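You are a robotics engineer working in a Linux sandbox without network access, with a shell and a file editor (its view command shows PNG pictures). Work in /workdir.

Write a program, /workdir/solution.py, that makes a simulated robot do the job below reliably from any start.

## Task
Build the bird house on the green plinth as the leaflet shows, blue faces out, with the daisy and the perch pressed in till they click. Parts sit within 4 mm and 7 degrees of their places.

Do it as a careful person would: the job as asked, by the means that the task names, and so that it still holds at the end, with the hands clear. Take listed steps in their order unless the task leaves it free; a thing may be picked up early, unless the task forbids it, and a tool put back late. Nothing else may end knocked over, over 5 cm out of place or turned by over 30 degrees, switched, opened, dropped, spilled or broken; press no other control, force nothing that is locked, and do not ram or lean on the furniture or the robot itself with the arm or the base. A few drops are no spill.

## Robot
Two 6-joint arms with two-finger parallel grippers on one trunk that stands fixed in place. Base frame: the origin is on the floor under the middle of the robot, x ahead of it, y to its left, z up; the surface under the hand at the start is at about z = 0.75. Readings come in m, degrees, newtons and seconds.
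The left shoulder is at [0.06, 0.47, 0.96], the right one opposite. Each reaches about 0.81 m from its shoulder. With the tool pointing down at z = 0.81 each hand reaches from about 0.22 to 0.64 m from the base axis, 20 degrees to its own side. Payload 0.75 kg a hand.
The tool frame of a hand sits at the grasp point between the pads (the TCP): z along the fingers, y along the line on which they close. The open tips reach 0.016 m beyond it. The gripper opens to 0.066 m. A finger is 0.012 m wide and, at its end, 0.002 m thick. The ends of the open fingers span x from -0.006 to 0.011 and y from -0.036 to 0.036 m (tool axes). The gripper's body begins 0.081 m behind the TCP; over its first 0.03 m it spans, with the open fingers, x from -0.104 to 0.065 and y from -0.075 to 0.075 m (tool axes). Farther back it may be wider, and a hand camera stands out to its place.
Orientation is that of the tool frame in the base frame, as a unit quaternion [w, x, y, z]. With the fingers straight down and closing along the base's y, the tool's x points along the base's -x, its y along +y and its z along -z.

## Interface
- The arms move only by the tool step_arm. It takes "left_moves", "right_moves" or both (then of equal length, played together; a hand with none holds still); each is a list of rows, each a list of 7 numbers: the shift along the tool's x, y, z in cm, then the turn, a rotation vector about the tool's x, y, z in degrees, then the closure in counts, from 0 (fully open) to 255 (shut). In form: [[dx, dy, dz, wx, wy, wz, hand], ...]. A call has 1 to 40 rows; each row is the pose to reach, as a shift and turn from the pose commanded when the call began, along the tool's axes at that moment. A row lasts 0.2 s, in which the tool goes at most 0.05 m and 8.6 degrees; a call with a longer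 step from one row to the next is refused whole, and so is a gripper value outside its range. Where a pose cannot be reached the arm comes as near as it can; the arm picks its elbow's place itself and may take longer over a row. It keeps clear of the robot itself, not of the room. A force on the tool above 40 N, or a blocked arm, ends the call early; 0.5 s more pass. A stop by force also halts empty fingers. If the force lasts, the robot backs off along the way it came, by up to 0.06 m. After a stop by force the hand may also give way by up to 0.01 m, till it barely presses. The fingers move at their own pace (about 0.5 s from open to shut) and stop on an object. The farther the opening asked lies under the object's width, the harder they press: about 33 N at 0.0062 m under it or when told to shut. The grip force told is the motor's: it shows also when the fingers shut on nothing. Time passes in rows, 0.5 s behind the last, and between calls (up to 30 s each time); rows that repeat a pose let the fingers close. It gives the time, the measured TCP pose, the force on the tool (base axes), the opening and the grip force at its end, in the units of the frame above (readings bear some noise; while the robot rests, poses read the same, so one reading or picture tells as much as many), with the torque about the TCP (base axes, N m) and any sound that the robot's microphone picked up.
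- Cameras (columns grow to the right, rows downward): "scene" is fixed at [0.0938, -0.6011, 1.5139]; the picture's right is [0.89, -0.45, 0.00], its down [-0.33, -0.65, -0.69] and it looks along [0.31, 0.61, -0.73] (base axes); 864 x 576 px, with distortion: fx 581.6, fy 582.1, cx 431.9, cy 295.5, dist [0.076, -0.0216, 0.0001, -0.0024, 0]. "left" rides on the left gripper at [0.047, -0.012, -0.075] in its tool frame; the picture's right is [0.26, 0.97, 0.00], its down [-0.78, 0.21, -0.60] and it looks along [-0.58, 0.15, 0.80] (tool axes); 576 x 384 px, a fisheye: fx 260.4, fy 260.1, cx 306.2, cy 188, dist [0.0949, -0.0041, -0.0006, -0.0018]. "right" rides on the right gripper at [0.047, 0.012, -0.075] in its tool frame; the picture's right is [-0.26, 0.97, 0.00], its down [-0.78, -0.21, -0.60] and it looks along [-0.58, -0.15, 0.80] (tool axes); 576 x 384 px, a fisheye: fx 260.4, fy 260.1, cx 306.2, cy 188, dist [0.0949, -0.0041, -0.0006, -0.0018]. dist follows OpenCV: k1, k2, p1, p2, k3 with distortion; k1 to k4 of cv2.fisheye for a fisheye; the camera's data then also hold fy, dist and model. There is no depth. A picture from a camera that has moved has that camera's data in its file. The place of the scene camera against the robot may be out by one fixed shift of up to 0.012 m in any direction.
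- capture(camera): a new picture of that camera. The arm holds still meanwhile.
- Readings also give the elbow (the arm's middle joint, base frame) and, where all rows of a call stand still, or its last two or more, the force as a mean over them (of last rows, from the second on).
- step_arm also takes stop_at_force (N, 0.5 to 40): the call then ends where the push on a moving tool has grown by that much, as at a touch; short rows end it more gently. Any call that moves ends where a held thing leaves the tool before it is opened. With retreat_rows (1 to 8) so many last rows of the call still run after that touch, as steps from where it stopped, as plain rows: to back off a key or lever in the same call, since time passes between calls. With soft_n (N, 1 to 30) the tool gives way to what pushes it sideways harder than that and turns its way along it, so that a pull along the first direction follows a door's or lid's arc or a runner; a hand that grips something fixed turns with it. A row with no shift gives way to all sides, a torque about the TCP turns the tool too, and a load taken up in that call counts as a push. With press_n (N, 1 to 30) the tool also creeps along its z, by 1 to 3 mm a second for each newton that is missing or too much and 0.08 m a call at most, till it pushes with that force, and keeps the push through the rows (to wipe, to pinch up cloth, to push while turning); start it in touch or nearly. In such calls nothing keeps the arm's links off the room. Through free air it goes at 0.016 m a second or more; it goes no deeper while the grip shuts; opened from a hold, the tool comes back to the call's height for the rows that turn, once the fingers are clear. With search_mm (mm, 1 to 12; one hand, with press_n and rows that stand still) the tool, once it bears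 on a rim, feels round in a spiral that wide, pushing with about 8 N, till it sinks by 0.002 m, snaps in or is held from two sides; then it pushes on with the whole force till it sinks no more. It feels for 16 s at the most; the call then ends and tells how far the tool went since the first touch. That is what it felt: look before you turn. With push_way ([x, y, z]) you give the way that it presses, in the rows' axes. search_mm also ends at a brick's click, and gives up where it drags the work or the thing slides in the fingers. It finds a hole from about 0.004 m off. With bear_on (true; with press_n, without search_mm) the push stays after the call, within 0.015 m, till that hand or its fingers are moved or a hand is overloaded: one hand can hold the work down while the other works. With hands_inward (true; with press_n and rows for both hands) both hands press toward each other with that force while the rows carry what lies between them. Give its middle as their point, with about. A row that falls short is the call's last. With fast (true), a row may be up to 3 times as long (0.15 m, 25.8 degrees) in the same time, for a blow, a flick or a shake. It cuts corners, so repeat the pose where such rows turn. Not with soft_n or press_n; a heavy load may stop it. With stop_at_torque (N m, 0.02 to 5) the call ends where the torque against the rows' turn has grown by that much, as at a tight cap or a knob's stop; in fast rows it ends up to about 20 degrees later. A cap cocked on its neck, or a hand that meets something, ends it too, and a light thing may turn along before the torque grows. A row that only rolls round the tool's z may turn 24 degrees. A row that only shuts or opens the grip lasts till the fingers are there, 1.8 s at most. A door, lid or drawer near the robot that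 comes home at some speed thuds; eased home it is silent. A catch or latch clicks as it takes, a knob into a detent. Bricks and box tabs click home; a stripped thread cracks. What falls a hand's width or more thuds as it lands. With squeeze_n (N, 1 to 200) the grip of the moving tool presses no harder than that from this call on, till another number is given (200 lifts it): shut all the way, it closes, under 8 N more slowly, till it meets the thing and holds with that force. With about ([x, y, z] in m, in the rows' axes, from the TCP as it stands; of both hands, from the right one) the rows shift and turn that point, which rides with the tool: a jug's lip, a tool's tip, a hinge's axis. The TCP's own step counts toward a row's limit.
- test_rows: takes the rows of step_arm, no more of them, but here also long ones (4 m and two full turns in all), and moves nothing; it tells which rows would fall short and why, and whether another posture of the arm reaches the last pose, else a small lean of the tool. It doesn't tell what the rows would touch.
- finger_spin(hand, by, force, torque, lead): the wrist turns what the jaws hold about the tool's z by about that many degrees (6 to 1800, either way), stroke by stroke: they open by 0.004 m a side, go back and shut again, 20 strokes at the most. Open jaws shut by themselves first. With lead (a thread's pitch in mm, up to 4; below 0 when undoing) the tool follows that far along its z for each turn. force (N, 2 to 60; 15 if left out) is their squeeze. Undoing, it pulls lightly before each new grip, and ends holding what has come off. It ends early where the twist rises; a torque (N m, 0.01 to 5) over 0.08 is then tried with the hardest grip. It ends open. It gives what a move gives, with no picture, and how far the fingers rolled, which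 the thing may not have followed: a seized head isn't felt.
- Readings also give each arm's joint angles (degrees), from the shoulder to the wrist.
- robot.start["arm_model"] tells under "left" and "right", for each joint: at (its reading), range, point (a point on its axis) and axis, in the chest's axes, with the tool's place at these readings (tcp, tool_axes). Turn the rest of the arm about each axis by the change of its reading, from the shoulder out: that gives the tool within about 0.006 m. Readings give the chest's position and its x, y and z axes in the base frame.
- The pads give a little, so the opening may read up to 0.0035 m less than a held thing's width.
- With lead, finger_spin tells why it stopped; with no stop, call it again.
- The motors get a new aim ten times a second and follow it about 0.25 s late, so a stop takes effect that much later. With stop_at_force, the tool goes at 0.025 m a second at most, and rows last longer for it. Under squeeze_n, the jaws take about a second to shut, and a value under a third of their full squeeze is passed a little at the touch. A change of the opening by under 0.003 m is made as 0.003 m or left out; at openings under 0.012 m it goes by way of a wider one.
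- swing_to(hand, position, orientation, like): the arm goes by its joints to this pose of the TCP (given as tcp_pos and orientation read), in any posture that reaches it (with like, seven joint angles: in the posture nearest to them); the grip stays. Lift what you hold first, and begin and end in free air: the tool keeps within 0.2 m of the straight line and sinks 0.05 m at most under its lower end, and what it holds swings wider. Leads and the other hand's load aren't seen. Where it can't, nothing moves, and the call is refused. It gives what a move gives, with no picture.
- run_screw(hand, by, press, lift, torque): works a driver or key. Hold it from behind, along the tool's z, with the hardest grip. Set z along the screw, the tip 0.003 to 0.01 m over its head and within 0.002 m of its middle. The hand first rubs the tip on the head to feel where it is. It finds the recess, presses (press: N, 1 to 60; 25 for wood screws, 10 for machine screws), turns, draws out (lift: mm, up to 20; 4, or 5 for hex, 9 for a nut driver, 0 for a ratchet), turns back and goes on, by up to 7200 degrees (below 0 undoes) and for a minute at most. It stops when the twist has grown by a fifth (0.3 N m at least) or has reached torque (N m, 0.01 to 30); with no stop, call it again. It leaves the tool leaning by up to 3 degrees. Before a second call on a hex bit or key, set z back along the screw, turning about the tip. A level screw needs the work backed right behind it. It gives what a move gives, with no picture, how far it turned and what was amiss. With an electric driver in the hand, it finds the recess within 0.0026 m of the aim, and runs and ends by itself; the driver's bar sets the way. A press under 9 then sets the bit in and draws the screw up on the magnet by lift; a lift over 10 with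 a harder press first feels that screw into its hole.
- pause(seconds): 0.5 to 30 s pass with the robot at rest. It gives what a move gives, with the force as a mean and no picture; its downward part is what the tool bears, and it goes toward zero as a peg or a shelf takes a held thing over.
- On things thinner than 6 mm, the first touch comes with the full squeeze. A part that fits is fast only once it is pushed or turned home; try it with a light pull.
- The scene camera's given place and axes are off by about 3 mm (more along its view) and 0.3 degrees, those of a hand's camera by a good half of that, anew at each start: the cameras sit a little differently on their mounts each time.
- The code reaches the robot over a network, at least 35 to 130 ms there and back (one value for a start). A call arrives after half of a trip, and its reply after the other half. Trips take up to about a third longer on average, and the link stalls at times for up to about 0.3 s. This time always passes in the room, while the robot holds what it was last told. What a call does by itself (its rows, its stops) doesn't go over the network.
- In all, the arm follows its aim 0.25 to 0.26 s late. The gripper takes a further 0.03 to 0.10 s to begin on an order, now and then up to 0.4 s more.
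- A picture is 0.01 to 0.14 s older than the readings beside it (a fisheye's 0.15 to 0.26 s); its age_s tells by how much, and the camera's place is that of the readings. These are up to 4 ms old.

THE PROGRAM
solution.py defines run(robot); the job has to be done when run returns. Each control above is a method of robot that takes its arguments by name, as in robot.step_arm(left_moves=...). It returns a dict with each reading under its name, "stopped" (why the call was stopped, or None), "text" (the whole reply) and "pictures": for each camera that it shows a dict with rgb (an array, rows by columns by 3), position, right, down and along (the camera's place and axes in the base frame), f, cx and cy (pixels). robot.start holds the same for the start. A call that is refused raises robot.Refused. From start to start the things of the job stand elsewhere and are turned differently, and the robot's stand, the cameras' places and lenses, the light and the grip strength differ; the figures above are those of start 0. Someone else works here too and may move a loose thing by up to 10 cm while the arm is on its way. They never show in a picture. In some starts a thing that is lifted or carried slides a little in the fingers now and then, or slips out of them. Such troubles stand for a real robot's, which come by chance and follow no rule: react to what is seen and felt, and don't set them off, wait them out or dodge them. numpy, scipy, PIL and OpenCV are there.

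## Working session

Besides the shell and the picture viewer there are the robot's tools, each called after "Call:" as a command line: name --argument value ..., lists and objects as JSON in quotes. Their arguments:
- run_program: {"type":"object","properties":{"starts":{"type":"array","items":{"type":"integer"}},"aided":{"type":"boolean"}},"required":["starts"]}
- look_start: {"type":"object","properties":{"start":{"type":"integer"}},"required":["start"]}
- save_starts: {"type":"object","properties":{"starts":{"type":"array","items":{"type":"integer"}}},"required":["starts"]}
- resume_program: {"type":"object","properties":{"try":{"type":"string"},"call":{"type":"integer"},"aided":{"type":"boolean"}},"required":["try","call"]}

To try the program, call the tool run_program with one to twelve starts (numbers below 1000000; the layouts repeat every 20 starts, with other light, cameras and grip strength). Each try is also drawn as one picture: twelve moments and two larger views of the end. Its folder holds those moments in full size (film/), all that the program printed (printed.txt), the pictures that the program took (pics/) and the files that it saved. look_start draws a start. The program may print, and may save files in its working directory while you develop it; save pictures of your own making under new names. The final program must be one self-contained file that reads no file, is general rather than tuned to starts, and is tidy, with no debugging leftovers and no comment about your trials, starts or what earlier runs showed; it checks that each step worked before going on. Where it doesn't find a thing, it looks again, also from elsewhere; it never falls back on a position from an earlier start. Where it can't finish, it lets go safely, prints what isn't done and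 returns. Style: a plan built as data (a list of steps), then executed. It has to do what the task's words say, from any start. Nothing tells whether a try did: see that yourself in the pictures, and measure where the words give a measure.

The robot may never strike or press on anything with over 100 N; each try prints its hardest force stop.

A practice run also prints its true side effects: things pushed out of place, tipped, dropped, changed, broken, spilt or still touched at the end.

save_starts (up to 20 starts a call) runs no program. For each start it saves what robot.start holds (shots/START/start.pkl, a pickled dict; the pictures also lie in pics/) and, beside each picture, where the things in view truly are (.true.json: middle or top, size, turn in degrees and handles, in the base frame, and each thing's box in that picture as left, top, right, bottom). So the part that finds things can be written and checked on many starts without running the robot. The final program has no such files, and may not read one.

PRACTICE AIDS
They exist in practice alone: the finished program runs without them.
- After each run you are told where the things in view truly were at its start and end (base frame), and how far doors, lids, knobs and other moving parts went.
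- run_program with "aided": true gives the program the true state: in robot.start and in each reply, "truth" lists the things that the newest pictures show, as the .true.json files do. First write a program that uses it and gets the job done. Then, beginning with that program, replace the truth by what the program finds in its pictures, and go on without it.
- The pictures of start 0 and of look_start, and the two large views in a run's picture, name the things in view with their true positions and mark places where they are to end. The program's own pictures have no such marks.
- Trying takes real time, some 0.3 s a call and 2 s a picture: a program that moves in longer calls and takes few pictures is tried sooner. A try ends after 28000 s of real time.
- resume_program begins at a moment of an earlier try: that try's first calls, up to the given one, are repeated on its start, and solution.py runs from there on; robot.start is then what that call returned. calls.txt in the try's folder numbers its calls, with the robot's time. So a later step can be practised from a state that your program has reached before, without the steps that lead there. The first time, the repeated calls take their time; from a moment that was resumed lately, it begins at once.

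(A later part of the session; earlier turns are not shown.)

```bash
cd /workdir; cat src/78_handling.py src/80_fitting.py src/82_pressing.py
```

```text
# ----------------------------------------------------------------------------------- handling parts

def sight_of(scene, arm, part):
    """Takes a picture that has to show a part about where it is thought to be."""
    if not shown(scene.observe([arm], [part]), part):
        raise Missing(part)


def pinch(scene, arm, part, grip):
    """Closes in on a part, correcting by sight, and shuts the fingers on it."""
    scene.open_hand(arm, grip.opening)
    scene.go(arm, arm.linkage.solve(part.pose() @ grip.backed(grip.standoff)))
    for way, within in ((0.022, 2 * MM), (0, 1.2 * MM)):
        sight_of(scene, arm, part)
        arm.move(part.pose() @ grip.backed(way), 0.01, within)
    arm.grip = replace(grip, cost=float(grip.cost))
    arm.set_opening(0)
    if abs(arm.opening + PAD_GIVE - grip.width) > 2.5 * MM:
        raise Missing(part)


def load(arm, part):
    """Notes that a part now goes with a hand. The pads set it midway between them, and square to them."""
    pads, gripped = arm.hand.pose() @ shift(PAD), arm.grip.pose @ shift(PAD)
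    astray = twist(inverse(pads) @ part.pose() @ gripped) * [1, 0, 1, 0, 1, 0]
    part.put(arm.hand, pads @ motion(astray) @ inverse(gripped), spread([1.5, 0.7, 1.5], [0.8, 2, 0.8]), pads)
    arm.load = part


def let_go(arm):
    """Takes the strain out of the arm, opens the fingers and backs away."""
    arm.ease()
    arm.set_opening(arm.grip.opening)
    way, arm.load, arm.grip = arm.grip.standoff, None, None
    arm.move(arm.hand.pose() @ shift(-way * Z), 0.01)


def take(scene, arm, part, grip):
    pinch(scene, arm, part, grip)
    part.homes = [Seat(part.parent, part.local)]
    load(arm, part)


def lose(scene, arm):
    """Notes that a hand's part has dropped."""
    part, arm.load = arm.load, None
    part.put(scene.table, part.pose(), spread(1, 1))
    part.known = False
    let_go(arm)


def left_behind(scene, part, photo, margin):
    """Whether a picture shows a held part about as plainly where it was taken from as in the hand."""
    sights = [photo.sight(scene.in_sight(part))]
    home, held = (evidence(part.shape, T, spread(1, 2), sights)[0] for T in (part.homes[0].pose(), part.pose()))
    return home > max(4 - margin, held - margin)


def check_hold(scene, arm):
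    """Looks from several sides at a part that may have slid in the fingers, or even back to where it stood."""
    part, watcher, before = arm.load, scene.other(arm), []
    for doubt in (2, 5, 10):
        part.unsettle(doubt)
        before.append(scene.face(watcher, part.middle(), 0.1 + part.shape.size, [part], before, steep=0))
        photos = scene.observe([watcher, arm], [part])
        if left_behind(scene, part, photos[0], 0.7):
            return lose(scene, arm)
        if all(photo.shows(part) for photo in photos):
            return


def pick_up(scene, way):
    arm, part = way.arm, way.part
    take(scene, arm, part, way.grip)
    arm.move(shift(0.03 * Z) @ arm.hand.pose(), 0.008)
    photo, = scene.observe([arm], [part])
    if not shown([photo], part) or left_behind(scene, part, photo, 2):
        check_hold(scene, arm)
    if not arm.load:
        raise Trouble(f"the {part.kind} did not come up with the hand")


def hand_over(scene, way):
    giver, taker, part = way.arm, scene.other(way.arm), way.part
    scene.go(giver, giver.linkage.solve(way.meeting @ inverse(part.local)))
    pinch(scene, taker, part, way.next_grip)
    load(taker, part)
    let_go(giver)
    sight_of(scene, taker, part)
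    scene.park(giver)
# ------------------------------------------------------------------------------------ fitting parts
# The arms are less exact than the fits. So a part goes in tilted, one corner first: that corner is
# pushed into the opening's corner, and the part is then wiggled upright.

@dataclass
class Fit:
    """How a kind of part enters its opening. Pairs are along the part's x and y, in millimetres and degrees."""
    depth: float
    corner: tuple
    tilt: tuple
    inset: tuple
    sink: float
    wiggle: float
    sideways: float = 1.0
    grooved: bool = False


FITS = {
    "post": Fit(20, (11, 11), (8, 8), (3.5, 3.5), 2.6, 2),
    "wall": Fit(95, (43, 3), (0, 12), (0, 2.2), 1.0, 1, grooved=True),
    "plain gable": Fit(95, (43, 3), (3, 12), (1, 2.2), 1.0, 1, grooved=True),
    "drilled gable": Fit(95, (43, 3), (3, 12), (1, 2.2), 1.0, 1, grooved=True),
    "fence": Fit(20, (30, 3), (5, 12), (3, 2.2), 0.9, 1.5),
    "perch": Fit(5, (2.8, 2.8), (9, 9), (2.7, 2.7), 3, 3, 2),
    "daisy": Fit(5, (9.2, 9.2), (5, 5), (2.7, 2.7), 3.5, 3, 2),
    "roof": Fit(6, (50, 50), (0, 0), (0, 0), 5, 0.5),
}


def measure(scene, arm, seat, part):
    """Looks anew at the house, a seat's base and a part, with both cameras."""
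    plinth, = scene.all("plinth")
    for thing in [plinth, *(thing for thing in scene.things if thing.parent is plinth)]:
        thing.unsettle()
    if part is arm.load:
        part.unsettle(np.clip(length(part.local[:3, 3] - PAD) / 0.05, 0.3, 1))
    photos = scene.observe(scene.arms, [seat.base, part])
    for thing in (seat.base, part):
        if not shown(photos, thing):
            raise Missing(thing)


@dataclass
class Seat:
    """Where a part belongs on another thing."""
    base: Thing
    local: np.ndarray

    def pose(self):
        return self.base.pose() @ self.local

    def error(self, part):
        """How far a part's middle is from its place here, and by what angle it is turned."""
        T = self.pose()
        if part.kind in SNAPPING:
            return apart(T, part.pose())[0], length(T[:3, 2] - part.pose()[:3, 2])
        ways, angles = apart(T @ SYMMETRIES.get(part.kind, SAME[None]), part.pose(), part.shape.middle)
        return ways[angles.argmin()], angles.min()

    def withdraw(self, arm):
        """Draws a held part straight back if it is in this seat or close before it."""
        place, clear = (inverse(self.pose()) @ arm.load.pose())[:3, 3], FITS[arm.load.kind].depth * MM + 0.025
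        if length(place[:2]) < 0.02 and -0.02 < place[2] < clear - 0.005:
            arm.move(shift((clear - place[2]) * self.pose()[:3, 2]) @ arm.hand.pose(), 0.008)


class Entry:
    """The way of a held part into its seat, by one of its corners. Heights count from the seat."""

    def __init__(self, arm, seat, sides):
        self.arm, self.part, self.seat = arm, arm.load, seat
        self.fit = fit = FITS[self.part.kind]
        self.sides, self.rim = np.array([*sides, 0]), fit.depth * MM
        self.corner, self.inset = (self.sides * [*pair, 0] * MM for pair in (fit.corner, fit.inset))
        self.tilt = self.sides * [*fit.tilt, 0] * DEG
        # Posts give way to a push along a panel, and its far edge would then miss its groove.
        self.firm = Y if fit.grooved else X + Y

    def target(self, height, tilt=0.0, inset=0.0, yaw=0.0):
        return (self.seat.pose() @ shift(height * Z - inset * self.inset)
                @ turn(np.cross(Z, tilt * self.tilt), 1, self.corner) @ turn(Z, yaw * DEG, self.corner))

    def heights(self):
        """How high the leading corner and the opposite one are."""
        return carry(inverse(self.target(0)) @ self.part.pose(), np.array([self.corner, -self.corner]))[:, 2]

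    def offset(self):
        """How far the part's end is off the opening's axis."""
        return length((inverse(self.target(0)) @ self.part.pose())[:2, 3])

    def inside(self):
        return self.heights().max() < self.rim - 1.5 * MM and self.offset() < (8 if self.fit.grooved else 6) * MM

    def joints(self, poses):
        return self.arm.linkage.solve(np.array(poses) @ inverse(self.part.local))

    def postures(self):
        return self.joints([self.target(self.rim + 0.015, 1, 1), self.target(self.rim, 1),
                            self.target(self.rim), self.target(self.rim / 2), self.target(0)])

    def press(self, poses, sideways, down):
        force = self.firm * np.sign(self.tilt) * sideways - down * Z
        self.arm.press(poses, self.target(0)[:3, :3] @ force)

    def wiggle(self, start, end, tilts, sideways, down):
        yaws = self.fit.wiggle * np.array([0.5, 1, 0.5, -0.3, -1, -0.5, 0.3, 0])
        heights, tilts = np.linspace(start, end, 9)[1:], np.linspace(*tilts, 9)[1:]
        self.press([self.target(h, tilt * self.firm, 0, yaw) for h, tilt, yaw in zip(heights, tilts, yaws)], sideways, down)

    def hover(self):
        arm, grip = self.arm, inverse(self.part.local)
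        if self.heights().min() < self.rim + 3 * MM:
            rise = self.target(0)[:3, 2] * (self.rim + 6 * MM - self.heights().min())
            arm.move(shift(rise) @ arm.hand.pose(), 0.005)
        arm.move(self.target(self.rim + 4 * MM, 1, 1) @ grip, 0.005, 1.2 * MM, carry(self.part.local, self.corner[None])[0])

    def enter(self):
        floor = self.rim - self.fit.sink * MM
        for down in (1, 3, 5):
            self.press(between(self.part.pose(), self.target(floor, 1, 1), 3), 0, down)
            if self.heights()[0] < floor + 0.6 * MM:
                break
        if self.fit.grooved:
            self.press(between(self.part.pose(), self.target(floor, Y, Y - X), 4), 0, 1)
        for tilts in ((1, 1), (1, 0.66), (0.66, 0.33), (0.33, 0), (0, 0)):
            floor = max(0, min(floor, self.heights()[0] - MM))
            self.wiggle(floor, floor, tilts, self.fit.sideways, 1)

    def rock(self):
        """Leans a panel to and fro with its posts, so that an edge that rides on a groove's lip drops in."""
        height = self.heights().mean()
        leans = np.array([1, 2, 3, 3, 2, 0.5, -1, -2, -3, -3, -2, -1, 0]) * DEG
        self.press([self.target(height) @ turn(X, lean, -(height + 0.012) * Z) for lean in leans], 0, 0)

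    def push_down(self, end):
        stalls = 0
        while self.heights()[0] > end + 0.8 * MM and stalls < 3:
            height = self.heights()[0]
            step = min(height - end, np.clip(0.7 * (self.rim - height), 0.003, 0.012))
            if stalls:
                self.wiggle(height, height - min(step, 0.003), (0, 0), 0, 1 + 3 * stalls)
            else:
                self.press([self.target(h) for h in np.linspace(height, height - step, 4)[1:]], 0, 2)
            stalls = stalls + 1 if height - self.heights()[0] < 0.3 * min(step, 0.004) else 0

    def push_home(self):
        if self.fit.grooved:
            self.push_down(0.038)
            self.rock()
        self.push_down(0)
        self.arm.ease()


def entries(scene, arm, seat):
    """The ways by which the held part can go in, the handiest first.

    A round part leads with its upper rim: the gable then rides up on it and centres itself.
    """
    options = [(sides, 0) for sides in product((1, -1), repeat=2)]
    if arm.load.kind in SNAPPING:
        up = np.arctan2(*seat.pose()[2, 1::-1]) / DEG
        options = [(arc(0, 0, np.sqrt(2), [up + angle])[0], abs(angle) / 30) for angle in (0, 20, -20, 60, -60, 120, -120, 180)]
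    room, ways = Passage(arm, scene.fixtures(), arm.opening), []
    for sides, cost in options:
        postures = (way := Entry(arm, seat, sides)).postures()
        ways.append((cost + strain(postures).max() + 4 * np.exp(-room.gaps(postures[:2]).min().clip(-0.1) / 0.004), way))
    ways.sort(key=lambda way: way[0])
    if ways[0][0] > 50:
        raise Trouble(f"the {arm.load.kind} cannot be tilted over its place")
    return [way for cost, way in ways if cost < ways[0][0] + 1.5]


def approach(scene, entry):
    """Brings the held part before its opening."""
    if entry.offset() > 0.012 or entry.heights().min() > entry.rim + 0.03:
        scene.go(entry.arm, entry.joints([entry.target(entry.rim + 0.02, 1, 1)])[0])


def swept(ways):
    """The room that the working arm needs for these entries."""
    arm = ways[0].arm
    room = [piece for way in ways for joints in way.postures() for piece in arm.linkage.pieces(joints, arm.grip.opening)[:5]]
    return room + [(arm.load.shape, ways[0].target(height)) for height in (0, ways[0].rim + 0.015)]


def watch(scene, ways, before):
    """Brings the free hand's camera to the opening, out of the working arm's way, and looks."""
    entry, arm = ways[0], ways[0].arm
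    corners = level(rectangle(0, 0, *np.multiply(entry.fit.corner, 2) + 2), -1) * MM
    places = carry(np.array([entry.target(entry.rim + 3 * MM), entry.part.pose()]), corners).reshape(-1, 3)
    distance = 0.11 + 2 * length(entry.corner)
    before.append(scene.face(scene.other(arm), places.mean(0), distance, [entry.part], before, places, swept(ways), steep=0))
    measure(scene, arm, entry.seat, entry.part)


def insert(scene, arm, seat):
    """Works the held part into its seat on the plinth.

    A part that sticks deep in is let go, to be taken anew: a pull on it would lift the house.
    """
    before = []
    arm.load.homes.append(seat)
    approach(scene, entries(scene, arm, seat)[0])
    for attempt in range(10):
        if attempt % 3 == 0:
            watch(scene, entries(scene, arm, seat), before)
        ways = entries(scene, arm, seat)
        entry = ways[attempt % len(ways)]
        stuck = entry.inside() and attempt and attempt % 2 == 0
        if stuck and entry.heights().max() < entry.rim - 0.025:
            return
        if stuck or not entry.inside():
            entry.hover()
            entry.enter()
            arm.ease()
            measure(scene, arm, seat, arm.load)
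        if entry.inside():
            entry.push_home()
            measure(scene, arm, seat, arm.load)
            if max(entry.heights().mean(), entry.offset()) < (3.8 if attempt else 3) * MM:
                return
    raise Trouble(f"the {arm.load.kind} does not go in")


def leave(scene, arm, seat):
    """Lets go of a part in its seat, and sees that it stays."""
    part = arm.load
    M = inverse(seat.pose()) @ part.pose()
    spin, fall = (heading(M), 0) if part.kind in SNAPPING else (0, max(M[2, 3] - 2 * MM, 0) / 2)
    part.put(seat.base, seat.pose() @ shift(fall * Z) @ turn(Z, spin), spread([0.5, 0.5, 0.5 + fall / MM], [0.7, 0.7, 3 if spin else 0.7]))
    let_go(arm)
    measure(scene, arm, seat, part)
# ---------------------------------------------------------------------------------------- push fits
# The house is too light to stand against the push. So the free hand takes a gable by its top, bears
# down on it and pushes back.

PUSHES = range(6, 31, 3)


def counter(push):
    """The force of the steadying hand against a push."""
    return -24 * Z - 0.45 * push


def steadying(scene, ways):
    """A gable, and a grip by which the free hand can hold it while the other works on these entries.

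    The robot keeps the arms' commands apart, and these lie well beyond the hands when they push.
    """
    arm, holder, hole = ways[0].arm, scene.other(ways[0].arm), ways[0].target(0)
    push, joints = -24 * hole[:3, 2], ways[0].joints([hole])[0]
    give = arm.give(joints, push, hole[:3, 3])
    reserved = [piece for share in (0, 0.5, 1) for piece in arm.linkage.pieces(joints + share * give, arm.opening)[:5]]
    needed, options = swept(ways), []
    for gable in scene.all("drilled gable") + scene.all("plain gable"):
        grips = GRIPS[gable.kind]
        costs = holding_costs(scene.fixtures(gable), holder, grips, gable.pose()[None]) + grips.cost
        for index in zip(*np.nonzero(np.isfinite(costs))):
            grip = grips[index]
            hands = gable.pose() @ rising(grip.pose, 0, -grip.standoff)
            joints = holder.linkage.solve(hands)
            pushing = joints[0] + holder.give(joints[0], counter(push), hands[0, :3, 3])
            if Passage(holder, needed, grip.opening).gaps(joints).min() > 0.01:
                gap = Passage(holder, reserved, grip.width).gaps(np.array([joints[0], pushing])).min()
                options.append((costs[index] + 6 * np.exp(-gap / 0.012), gable, grip))
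    if not options:
        raise Trouble(f"the {holder.name} hand finds no place to hold the house")
    return min(options, key=lambda option: option[0])[1:]


def press_home(scene, entry):
    """Pushes harder step by step, till the part clicks or skids."""
    arm, holder, heard = entry.arm, scene.other(entry.arm), scene.clicks
    way, start = -entry.target(0)[:3, 2], entry.part.pose()

    def push(force):
        holder.bear(counter(force * way))
        arm.press([entry.part.pose() @ shift(-MM * Z)] * 2, force * way)

    for force in PUSHES:
        push(force)
        moved = (inverse(start) @ entry.part.pose())[:3, 3]
        if scene.clicks > heard or moved[2] < -0.022 or length(moved[:2]) > 0.005:
            break
    push(force / 3)


def try_entry(scene, entry):
    """Brings the part into its hole and presses, while the other hand holds the house."""
    arm, holder, (plinth,) = entry.arm, scene.other(entry.arm), scene.all("plinth")
    holder.bear(counter(-PUSHES[0] * entry.target(0)[:3, 2]))
    measure(scene, arm, entry.seat, entry.part)
    stand = holder.hand.pose() @ shift(PAD)
    with suppress(Trouble):
        entry.hover()
        entry.enter()
        if entry.offset() < 6 * MM:
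            press_home(scene, entry)
    arm.ease()
    slid = (holder.hand.pose() @ shift(PAD) - stand)[:3, 3] * [1, 1, 0]
    plinth.put(scene.table, shift(slid) @ plinth.pose(), SLIDE)


def press_in(scene, arm, seat):
    """Presses the held part into its hole in the gable till it is heard to click."""
    before, heard = [], scene.clicks
    approach(scene, entries(scene, arm, seat)[0])
    for _ in range(2):
        for _ in range(2):
            watch(scene, entries(scene, arm, seat), before)
        ways = entries(scene, arm, seat)
        ways[0].hover()
        pinch(scene, scene.other(arm), *steadying(scene, ways))
        for entry in (ways * 3)[:3]:
            if scene.clicks == heard:
                try_entry(scene, entry)
        let_go(scene.other(arm))
        if scene.clicks > heard:
            return
    raise Trouble(f"the {arm.load.kind} does not click in")
```

```bash
cd /workdir; cat src/76_grips.py src/79_plinth.py; cat tmp/s1 tmp/s2 | grep -v HIT | tail -n 50
```

```text
# ------------------------------------------------------------------------------------ choosing grips

STANDOFFS = np.array([0.045, 0.06, 0.075, 0.09])
BRUSH = -2 * MM
# Costs: of passing a part to the other hand, and of trying again by a grip that has failed.
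HAND_OVER, SETBACK = 3.0, 4.0
SNAPPING = ("perch", "daisy")
TIP = np.array([4, 0, 11]) * MM
NOTCH = turn(Z, 22.5 * DEG)[:3, 0]
HALVES = QUARTERS[::2]
SYMMETRIES = {"fence": HALVES, "roof": HALVES, "daisy": turn(Z, np.arange(8) * 45 * DEG), "perch": turn(Z, np.arange(24) * 15 * DEG)}


@dataclass
class Grip:
    """A hand's pose in a part's frame and the part's width there, or a stack of such.

    With the opening the fingers clear the part, and backed by the standoff they are free of it.
    """
    pose: np.ndarray
    width: np.ndarray
    opening: np.ndarray
    standoff: np.ndarray
    cost: np.ndarray

    def __getitem__(self, index):
        return Grip(*(field[index] for field in vars(self).values()))

    def backed(self, way):
        return self.pose @ shift(np.multiply.outer(way, -Z))

    def alike(self, kind):
        """The grips that a part's symmetry makes of this one, along a last axis."""
        poses = SYMMETRIES.get(kind, SAME[None]) @ self.pose[..., None, :, :]
        return Grip(poses, *(np.multiply.outer(v, np.ones(poses.shape[-3])) for v in list(vars(self).values())[1:]))


def pinches(width, closing, approach, points, leans, cost=0.0, pad=PAD, slack=14):
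    """The fields of the grips that put the pads on points (mm), leaning about the line on which they close."""
    found = []
    for point, lean, y in product(points, leans, (closing, -closing)):
        z = turn(closing, lean * DEG)[:3, :3] @ approach
        T = pose(np.c_[np.cross(y, z), y, z], np.array(point) * MM) @ shift(-pad)
        found.append((T, width * MM, min((width + slack) * MM, WIDEST), STANDOFFS[0], cost))
    return found


def workable(kind, found):
    """The grips in which only the pads come near the part: a row for each, with those that are alike."""
    grips, part = Grip(*map(np.array, zip(*found))), [(SHAPES[kind], SAME)]

    def finger_gaps(way):
        across = np.outer(grips.opening / 2, Y)
        return clearance([(finger, grips.backed(way) @ shift(side * across)) for finger, side in zip(FINGERS, (1, -1))], part)

    grips.standoff = STANDOFFS[sum(finger_gaps(way) < 12 * MM for way in STANDOFFS[:-1])]
    palms = [(draw_palm(side), grips.pose) for side in (1, -1)]
    return grips[(finger_gaps(0) > 1.5 * MM) & (clearance(palms, part) > 6 * MM)].alike(kind)


def panel_grips(top, sides):
    found = pinches(6, Y, -Z, top, range(-75, 76, 15))
    for side in (1, -1):
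        found += pinches(6, Y, -side * X, [(side * x, 0, z) for x, z in sides], range(-40, 41, 20), 0.5)
    return found


GABLE_GRIPS = panel_grips([(0, 0, 132), (22, 0, 112), (-22, 0, 112)], [(28, 40), (28, 70)])
GRIPS = {kind: workable(kind, found) for kind, found in {
    "post": [grip for axis in (X, Y) for z, cost in ((50, 0), (75, 0.1), (100, 0.6))
             for grip in pinches(22, axis, -Z, [(0, 0, z)], range(-105, 106, 15), cost)],
    "wall": panel_grips([(0, 0, 80), (18, 0, 82), (-18, 0, 82)], [(28, 35), (28, 60)]),
    "plain gable": GABLE_GRIPS,
    "drilled gable": GABLE_GRIPS,
    "fence": pinches(60, X, -Z, [(0, 0, 44)], range(-90, 91, 10))[::2]
             + pinches(6, Y, -Z, [(-8, 0, 46), (8, 0, 46)], range(-70, 71, 10), 3, slack=10)[::2]
             + pinches(6, Y, -Z, [(-24, 0, 46), (24, 0, 46)], range(-70, 71, 10), 5, slack=10)[::2]
             + pinches(6, Y, -X, [(20, 0, 12)], (0, 30, 60, 90), 1, slack=10)
             + pinches(60, X, Y, [(0, -2.5, z) for z in (10, 28, 46)], (-10, 0, 10), 2, TIP),
    "daisy": pinches(49, NOTCH, -Z, [(0, 0, 14.5)], range(-60, 61, 10), 0, TIP, 12)[::2]
             + pinches(49, NOTCH, Z, [(0, 0, 7.5)], (-20, 0, 20), 0, TIP, 12)[::2],
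    "perch": pinches(11.2, X, -Z, [(0, 0, 18), (0, 0, 27)], range(-120, -39, 10), 0, TIP, 8)
             + pinches(16, X, -Z, [(0, 0, 42)], range(-120, 1, 15), 6, TIP, 7)
             + pinches(49, Z, -Y, [(0, 0, 24.5)], [0], 1.5, TIP, 8),
    "roof": [grip for y, cost in ((0, 0), (18, 0.6), (36, 2))
             for grip in pinches(14, X, -Z, [(0, y, 92)], range(-75, 76, 15), cost, TIP)],
}.items()}


def rising(T, *heights):
    """A part's poses as it moves along its own z."""
    return T @ shift(np.outer(heights, Z))


def lifting(part):
    return shift(np.outer([0.002, 0.03], Z)) @ part.pose()


def holding_costs(fixtures, arm, grips, track):
    """What it costs to take or leave a part at the first pose of a track, and to move it along the track."""
    flat = grips[grips.width > 0]
    coming = [track[0] @ flat.backed(way) for way in (flat.standoff, flat.standoff / 2)]
    joints = arm.linkage.solve(np.array([*coming, *(T @ flat.pose for T in track)]))
    steps = np.nan_to_num(np.abs(np.diff(joints, axis=0)), nan=np.pi).max((0, 2))
    costs = np.where(steps < 50 * DEG, strain(joints).max(0) + 2 * steps, np.inf)
    gaps = np.full(len(costs), FAR)
    for stage in np.roll(joints, -2, 0):
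        able = np.nonzero(np.isfinite(costs) & (gaps > BRUSH))[0]
        gaps[able] = np.minimum(gaps[able], Passage(arm, fixtures, flat.opening[able]).gaps(stage[able]))
    tightness = 4 * np.exp(-gaps.clip(BRUSH) / 0.004) + 2 * np.exp(-gaps.clip(BRUSH) / 0.0012)
    return np.where(gaps > BRUSH, costs + tightness, np.inf).reshape(grips.width.shape)


def taking_costs(giver, given, taker, grips, needs):
    """What it costs to take a part out of a hand by each grip, added to the needs of its row. The dear rows come last."""
    held = [giver.linkage.hand_pieces(given.backed(way), given.opening) for way in (0, 0.02)]
    cheap = needs < needs.min() + 4
    for rows in (cheap, ~cheap & np.isfinite(needs)):
        gaps = np.where(rows[:, None], FAR, 0 * grips.width)
        for share, pieces in ((0, held[0]), (0.4, held[0]), (1, held[0]), (0, held[1])):
            able = gaps > 4 * MM
            hands = taker.linkage.hand_pieces(grips[able].backed(share * grips.standoff[able]), grips.opening[able])
            gaps[able] = np.minimum(gaps[able], clearance(hands, pieces, 4 * MM))
        if (gaps > 4 * MM).any():
            break
    return HAND_OVER + needs[:, None] + np.where(gaps > 4 * MM, 6 * np.exp(-gaps.clip(0) / 0.008), np.inf)


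def meeting(scene, part, arms, grips):
    """The cost and pose of a part in the air where two arms can have it by their grips."""
    dice, count = scene.dice, 6000
    places = dice.uniform([0.32, -0.15, 0.9], [0.48, 0.15, 1.15], (count, 3))
    poses = pose(Rotation.random(count, dice).as_matrix(), places) @ shift(-part.shape.middle)
    joints = np.array([[arm.linkage.solve(poses @ grip.backed(way)) for way in (0, grip.standoff)] for arm, grip in zip(arms, grips)])
    steps = np.nan_to_num(np.abs(joints[:, 0] - joints[:, 1]), nan=np.pi).max((0, 2))
    costs = strain(joints).max(1).sum(0) + np.where(steps < 30 * DEG, 2 * steps, np.inf)
    costs += 4 * (places[:, 2] - 1) + 8 * part.shape.size * (1 - poses[:, 2, 2])
    best, fixtures = np.argsort(costs)[:min(40, np.isfinite(costs).sum())], scene.fixtures(part)
    for arm, grip, stages in zip(arms, grips, joints):
        for stage in stages:
            best = best[Passage(arm, fixtures, grip.opening, (part.shape, inverse(grip.pose))).gaps(stage[best]) > 0.022]
    return (costs[best[0]], poses[best[0]]) if len(best) else (np.inf, None)


@dataclass
class Way:
    """How a part gets to its seat: one arm holds it so, and may have to pass it to the other."""
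    cost: float
    part: Thing = None
    arm: Arm = None
    grip: Grip = None
    next_grip: Grip = None
    meeting: np.ndarray = None
    symmetry: np.ndarray = None


def cheaper(*ways):
    return min(ways, key=lambda way: way.cost)


def fitting_costs(scene, arm, part, grips, track):
    """What it costs to fit a part by each grip. A push fit needs more room, and an arm that pushes along its reach."""
    costs = holding_costs(scene.fixtures(part), arm, grips, track) + grips.cost
    reach = unit((track[0, :3, 3] - arm.linkage.shoulder) * [1, 1, 0])
    return 2 * costs + 12 * (1 + reach @ track[0, :3, 2]) ** 2 if part.kind in SNAPPING else costs


def seating_needs(scene, part, track):
    """For each arm, the cost of fitting a part by each row of its grips."""
    return {arm: fitting_costs(scene, arm, part, GRIPS[part.kind], track).min(1) for arm in scene.arms}


def passing(scene, offers, needs, best):
    """The best of a given way and those that go on from offers by a hand-over. Needs are each arm's costs by rows of grips."""
    for offer in sorted(offers, key=lambda offer: offer.cost + needs[scene.other(offer.arm)].min())[:40]:
        grips, taker = GRIPS[offer.part.kind], scene.other(offer.arm)
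        if offer.cost + HAND_OVER + needs[taker].min() >= best.cost - 1.5:
            break
        costs = offer.cost + taking_costs(offer.arm, offer.grip, taker, grips, needs[taker])
        for index in np.c_[np.unravel_index(np.argsort(costs, None)[:8], costs.shape)]:
            cost, grip = costs[tuple(index)], grips[tuple(index)]
            if cost < best.cost - 1:
                awkward, T = meeting(scene, offer.part, (offer.arm, taker), (offer.grip, grip))
                best = cheaper(best, replace(offer, cost=cost + awkward / 2, next_grip=grip, meeting=T))
    return best


def with_hand_overs(scene, offers, needs, best):
    """The best of a given way, those with one hand-over, and those where the other hand gives the part back."""
    best = passing(scene, offers, needs, best)
    if offers and best.cost > cheaper(*offers).cost + 3 * HAND_OVER + 3:
        grips, arm = GRIPS[offers[0].part.kind], cheaper(*offers).arm
        helper = scene.other(arm)
        back = [taking_costs(helper, grips[row, 0], arm, grips, needs[arm]).min() for row in range(len(grips.width))]
        best = passing(scene, offers, {arm: needs[arm] + np.inf, helper: back + grips.cost[:, 0] / 2 + 1}, best)
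    return best


def way_from_hand(scene, arm, track):
    """The best way for a held part to get to the seat where a track begins."""
    part = arm.load
    offer = Way(0, part, arm, replace(arm.grip, pose=inverse(part.local)))
    alike = offer.grip.alike(part.kind)
    costs = fitting_costs(scene, arm, part, alike, track)
    direct = replace(offer, cost=costs.min(), symmetry=alike.pose[costs.argmin()] @ part.local)
    if direct.cost < 3 * HAND_OVER:
        return direct
    return with_hand_overs(scene, [offer], seating_needs(scene, part, track), direct)


def way_from_table(scene, parts, track):
    """The best way for one of several like parts to get to the seat where a track begins."""
    grips, best, offers = GRIPS[parts[0].kind], Way(np.inf), []
    needs = seating_needs(scene, parts[0], track)
    for part, arm in product(parts, scene.arms):
        costs = holding_costs(scene.fixtures(part), arm, grips, lifting(part))
        for index in zip(*np.nonzero(np.isfinite(costs))):
            best = cheaper(best, Way(costs[index] + needs[arm][index[0]], part, arm, grips[index]))
            offers.append(Way(costs[index] + grips.cost[index] / 2, part, arm, grips[index]))
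    return with_hand_overs(scene, offers, needs, best)
# -------------------------------------------------------------------------------- turning the plinth
# The arms are stiff along their reach and soft across it. So the plinth is first turned till the
# house's front looks toward the arm that will press the daisy in.

FRONT = at(0, -35, 26)
FRAMEWORK = [("post", at(-50, 65, 6, -90)), ("post", at(50, 65, 6, 180)), ("post", at(-50, -35, 6)), ("post", at(50, -35, 6, 90)),
             ("wall", at(-50, 15, 26, -90)), ("wall", at(50, 15, 26, 90)),
             ("plain gable", at(0, 65, 26, 180)), ("drilled gable", FRONT)]
PERCH_HOLE, DAISY_HOLE = at(0, 2, 25) @ UPRIGHT, at(0, 2, 70) @ UPRIGHT
FENCE_SEATS = [at(*slot, 6) for slot in SLOTS]
SOCKET_GRIPS = Grip(*map(np.array, zip(*pinches(34, X, -Z, [(np.sign(x) * 78, y, 22) for x, y in SOCKETS], range(-20, 21, 10), 0, TIP))))


def on_table(scene, x, y, yaws):
    return shift([x, y, scene.table.pose()[2, 3]]) @ turn(Z, yaws)


def turning(start, end):
    """Headings in short steps, the shorter way round."""
    angle = wrapped(end - start)
    return start + np.linspace(0, angle, int(abs(angle) / (7 * DEG)) + 2)


def front_costs(staying, arm, stand, kind, seat):
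    """What it costs to fit a part at the front by each row of its grips, with the house at some stand."""
    house = [(SHAPES[kind], stand @ place) for kind, place in (("plinth", SAME), *FRAMEWORK)]
    track = rising(stand @ seat, 0, FITS[kind].depth * MM + 0.012)
    return (holding_costs(staying + house, arm, GRIPS[kind], track) + GRIPS[kind].cost).min(1)


def best_stand(scene):
    """The pose of the plinth that suits the work best, even if it is missed a little, among those that it can be turned to."""
    (plinth,), (daisy,), boards = scene.all("plinth"), scene.all("daisy"), scene.all("left board") + scene.all("right board")
    arm, stands = scene.arms[int(daisy.middle()[1] < plinth.middle()[1])], []
    things = [thing for thing in scene.things if thing.known and thing is not plinth]
    around = [(thing.shape, thing.pose()) for thing in things]
    staying = scene.fixtures(plinth, daisy, *(thing for thing in things if thing.kind in dict(FRAMEWORK)))
    picks = holding_costs(scene.fixtures(daisy), arm, GRIPS["daisy"], lifting(daisy)).min(1).clip(0, 3 * HAND_OVER)
    x0, y0, _ = np.mean([board.middle() for board in boards], axis=0)
    for x, askew in product(x0 + np.arange(-0.06, 0.07, 0.02), np.arange(-30, 46, 15) * DEG):
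        yaw = np.arctan2(*([x, y0, 0] - arm.linkage.shoulder)[1::-1]) - 90 * DEG + askew
        ys, yaws = y0 + np.arange(-0.04, 0.04, 0.003), turning(heading(plinth.pose()), yaw)
        sweeps = np.array([shift(4 * MM * Z) @ on_table(scene, x, y, yaws) for y in ys])
        gaps = clearance([(plinth.shape, sweeps.reshape(-1, 4, 4))], around, -FAR).reshape(len(ys), -1)
        rooms = (np.exp(-gaps.min(1) / 0.004) + 2 * np.exp(-gaps[:, -1] / 0.006)) / 2
        T = on_table(scene, x, ys[rooms.argmin()], yaw)
        pressing = sum((pick + front_costs(staying, arm, T, kind, FRONT @ hole)).min()
                       for kind, hole, pick in (("daisy", DAISY_HOLE, picks), ("perch", PERCH_HOLE, 0)))
        fencing = sum(min(front_costs(staying, arm, shift(miss * X) @ T, "fence", seat).min(), 12)
                      for seat, miss in product(FENCE_SEATS, (-0.012, 0.012))) / 2
        stands.append((pressing + fencing + rooms.min() + (askew / (25 * DEG)) ** 2 + 25 * abs(x - 0.365), T))
    return min(stands, key=lambda stand: stand[0])[1]


def stroke(scene, plinth, track):
    """An arm, a grip, and as much of a track as the arm can slide the plinth along."""
    for strokes in range(1, 5):
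        part = track[:len(track) // strokes + 1]
        costs = np.array([holding_costs(scene.fixtures(plinth), arm, SOCKET_GRIPS, part) for arm in scene.arms])
        costs += 3 * (1 + SOCKET_GRIPS.pose[:, 2, 2]) ** 0.5
        if costs.min() < 2.5 + strokes:
            i, k = np.unravel_index(costs.argmin(), costs.shape)
            return scene.arms[i], SOCKET_GRIPS[k], part
    raise Trouble("neither hand can move the plinth")


def drag(arm, track):
    """Slides the load along a track. The soft waist is led by as much as it lags."""
    lead = np.zeros(6)
    for joints in arm.linkage.solve(track @ inverse(arm.load.local)):
        lead[0] = np.clip(lead[0] + 0.7 * arm.follow(joints[None], lead, relax=False)[0], -4 * DEG, 4 * DEG)


def turn_plinth(scene):
    (plinth,), goal = scene.all("plinth"), best_stand(scene)
    for _ in range(7):
        review(scene)
        start = plinth.pose()
        way, angle = apart(start, goal)
        if way < 0.012 and angle < 6 * DEG:
            return
        turns = on_table(scene, *goal[:2, 3], turning(heading(start), heading(goal)))
        arm, grip, track = stroke(scene, plinth, np.r_[[start], between(start, turns[0], int(way / 0.01) + 1), turns])
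        take(scene, arm, plinth, grip)
        try:
            drag(arm, track[1:])
        finally:
            set_down(scene, plinth, plinth.pose())
            let_go(arm)
        for thing in scene.things:
            if thing.parent is scene.table:
                thing.loosen(SLIDE, axes_of(thing.shape, thing.pose()))
        sight_of(scene, arm, plinth)
        look_round(scene, plinth.middle(), 0.3, 2, [plinth], arm, doubtful=[plinth])
    raise Trouble("the plinth does not come round")
4 L4 perch moved -58,-21 (0.373 -0.111 -26) wa> pe> pe> ok 86s
6 L6 perch moved -11,-32 (0.403 -0.031 -25) wa> ok 74s
8 L8  (0.365 +0.021 -15) ok 80s
10 L10 perch moved 44,-24 (0.367 +0.049 -19) ok 78s
12 L12 perch moved 21,93 (0.369 +0.016 -18) ok 63s 
14 L14 roof moved 15,-26 (0.366 -0.028 -7) pe> pe> ok 75s
16 L16 roof moved 44,19 (0.386 -0.009 5) pe> pe> pe> FAILED [10, 11, 12, 13, 14] 86s 
      10:!!! the right arm has no clear way
18 L18 left board moved -34,-6 (0.394 -0.104 -28) wall=9 wa> da> da> ok 91s
20 L0 daisy moved -16,26 (0.365 +0.041 -16) da> da> ok 76s 
22 L2 daisy moved 5,85 (0.370 +0.046 -35) perch=22 pe> pe> ok 96s 
24 L4 perch moved -59,-7 (0.372 -0.100 -26) wa> pe> pe> ok 81s
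26 L6 left board moved 58,28 (0.431 -0.017 -27) wall=10 wa> ok 70s 
28 L8 daisy moved 26,-16 (0.368 +0.011 -20) ok 74s
30 L10  (0.374 +0.050 -15) ok 77s 
32 L12 left board moved -40,52 (0.375 +0.042 -19) ok 81s
34 L14 perch moved 34,3 (0.386 -0.034 -22) fe> fe> ok 81s
36 L16 perch moved -5,35 (0.375 -0.034 -9) ok 83s
38 L18  (0.378 -0.108 -24) po> wall=10 wa> ok 85s 
5 L5  (0.365 +0.067 -13) ok 72s 
      8:!!! the plinth is not where it was 
7 L7 perch moved 5,-40 (0.358 +0.067 -14) ok 64s 
9 L9 plinth moved -29,-7 (0.372 +0.071 -15) ok 84s 
11 L11  (0.367 +0.007 -24) pe> pe> ok 90s
13 L13  (0.354 +0.131 -12) pe> pe> da> da> ok 69s
15 L15  (0.408 +0.102 -52) da> da> ok 58s
17 L17 plinth moved 44,5 (0.347 +0.008 -23) pe> pe> ok 75s 
      12:RANGE right approach<insert<do 4 45
19 L19 perch moved 56,12 (0.415 +0.139 -13) ok 64s 
      8:!!! the plinth is not where it was
21 L1  (0.340 -0.084 -7) ok 85s
23 L3  (0.407 +0.043 -20) ok 79s 
25 L5 perch moved 57,-74 (0.372 +0.063 -16) ok 75s
27 L7  (0.360 +0.062 -17) ok 63s 
29 L9  (0.375 +0.058 -18) ok 65s 
31 L11  (0.368 +0.009 -22) pe> pe> ok 80s
33 L13 perch moved 10,63 (0.352 +0.123 -11) perch=inf perch=inf perch=inf perch=inf FAILED [10, 11, 12, 13, 14] 49s 
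      10:!!! no hand can take the perch
35 L15 perch moved 31,-21 (0.406 +0.079 -50) wa> ok 71s
37 L17  (0.378 +0.016 -23) pe> pe> ok 85s 
39 L19  (0.311 +0.119 21) ok 75s
41 L1 plinth moved -41,40 (0.339 -0.079 -7) ok 85s
```

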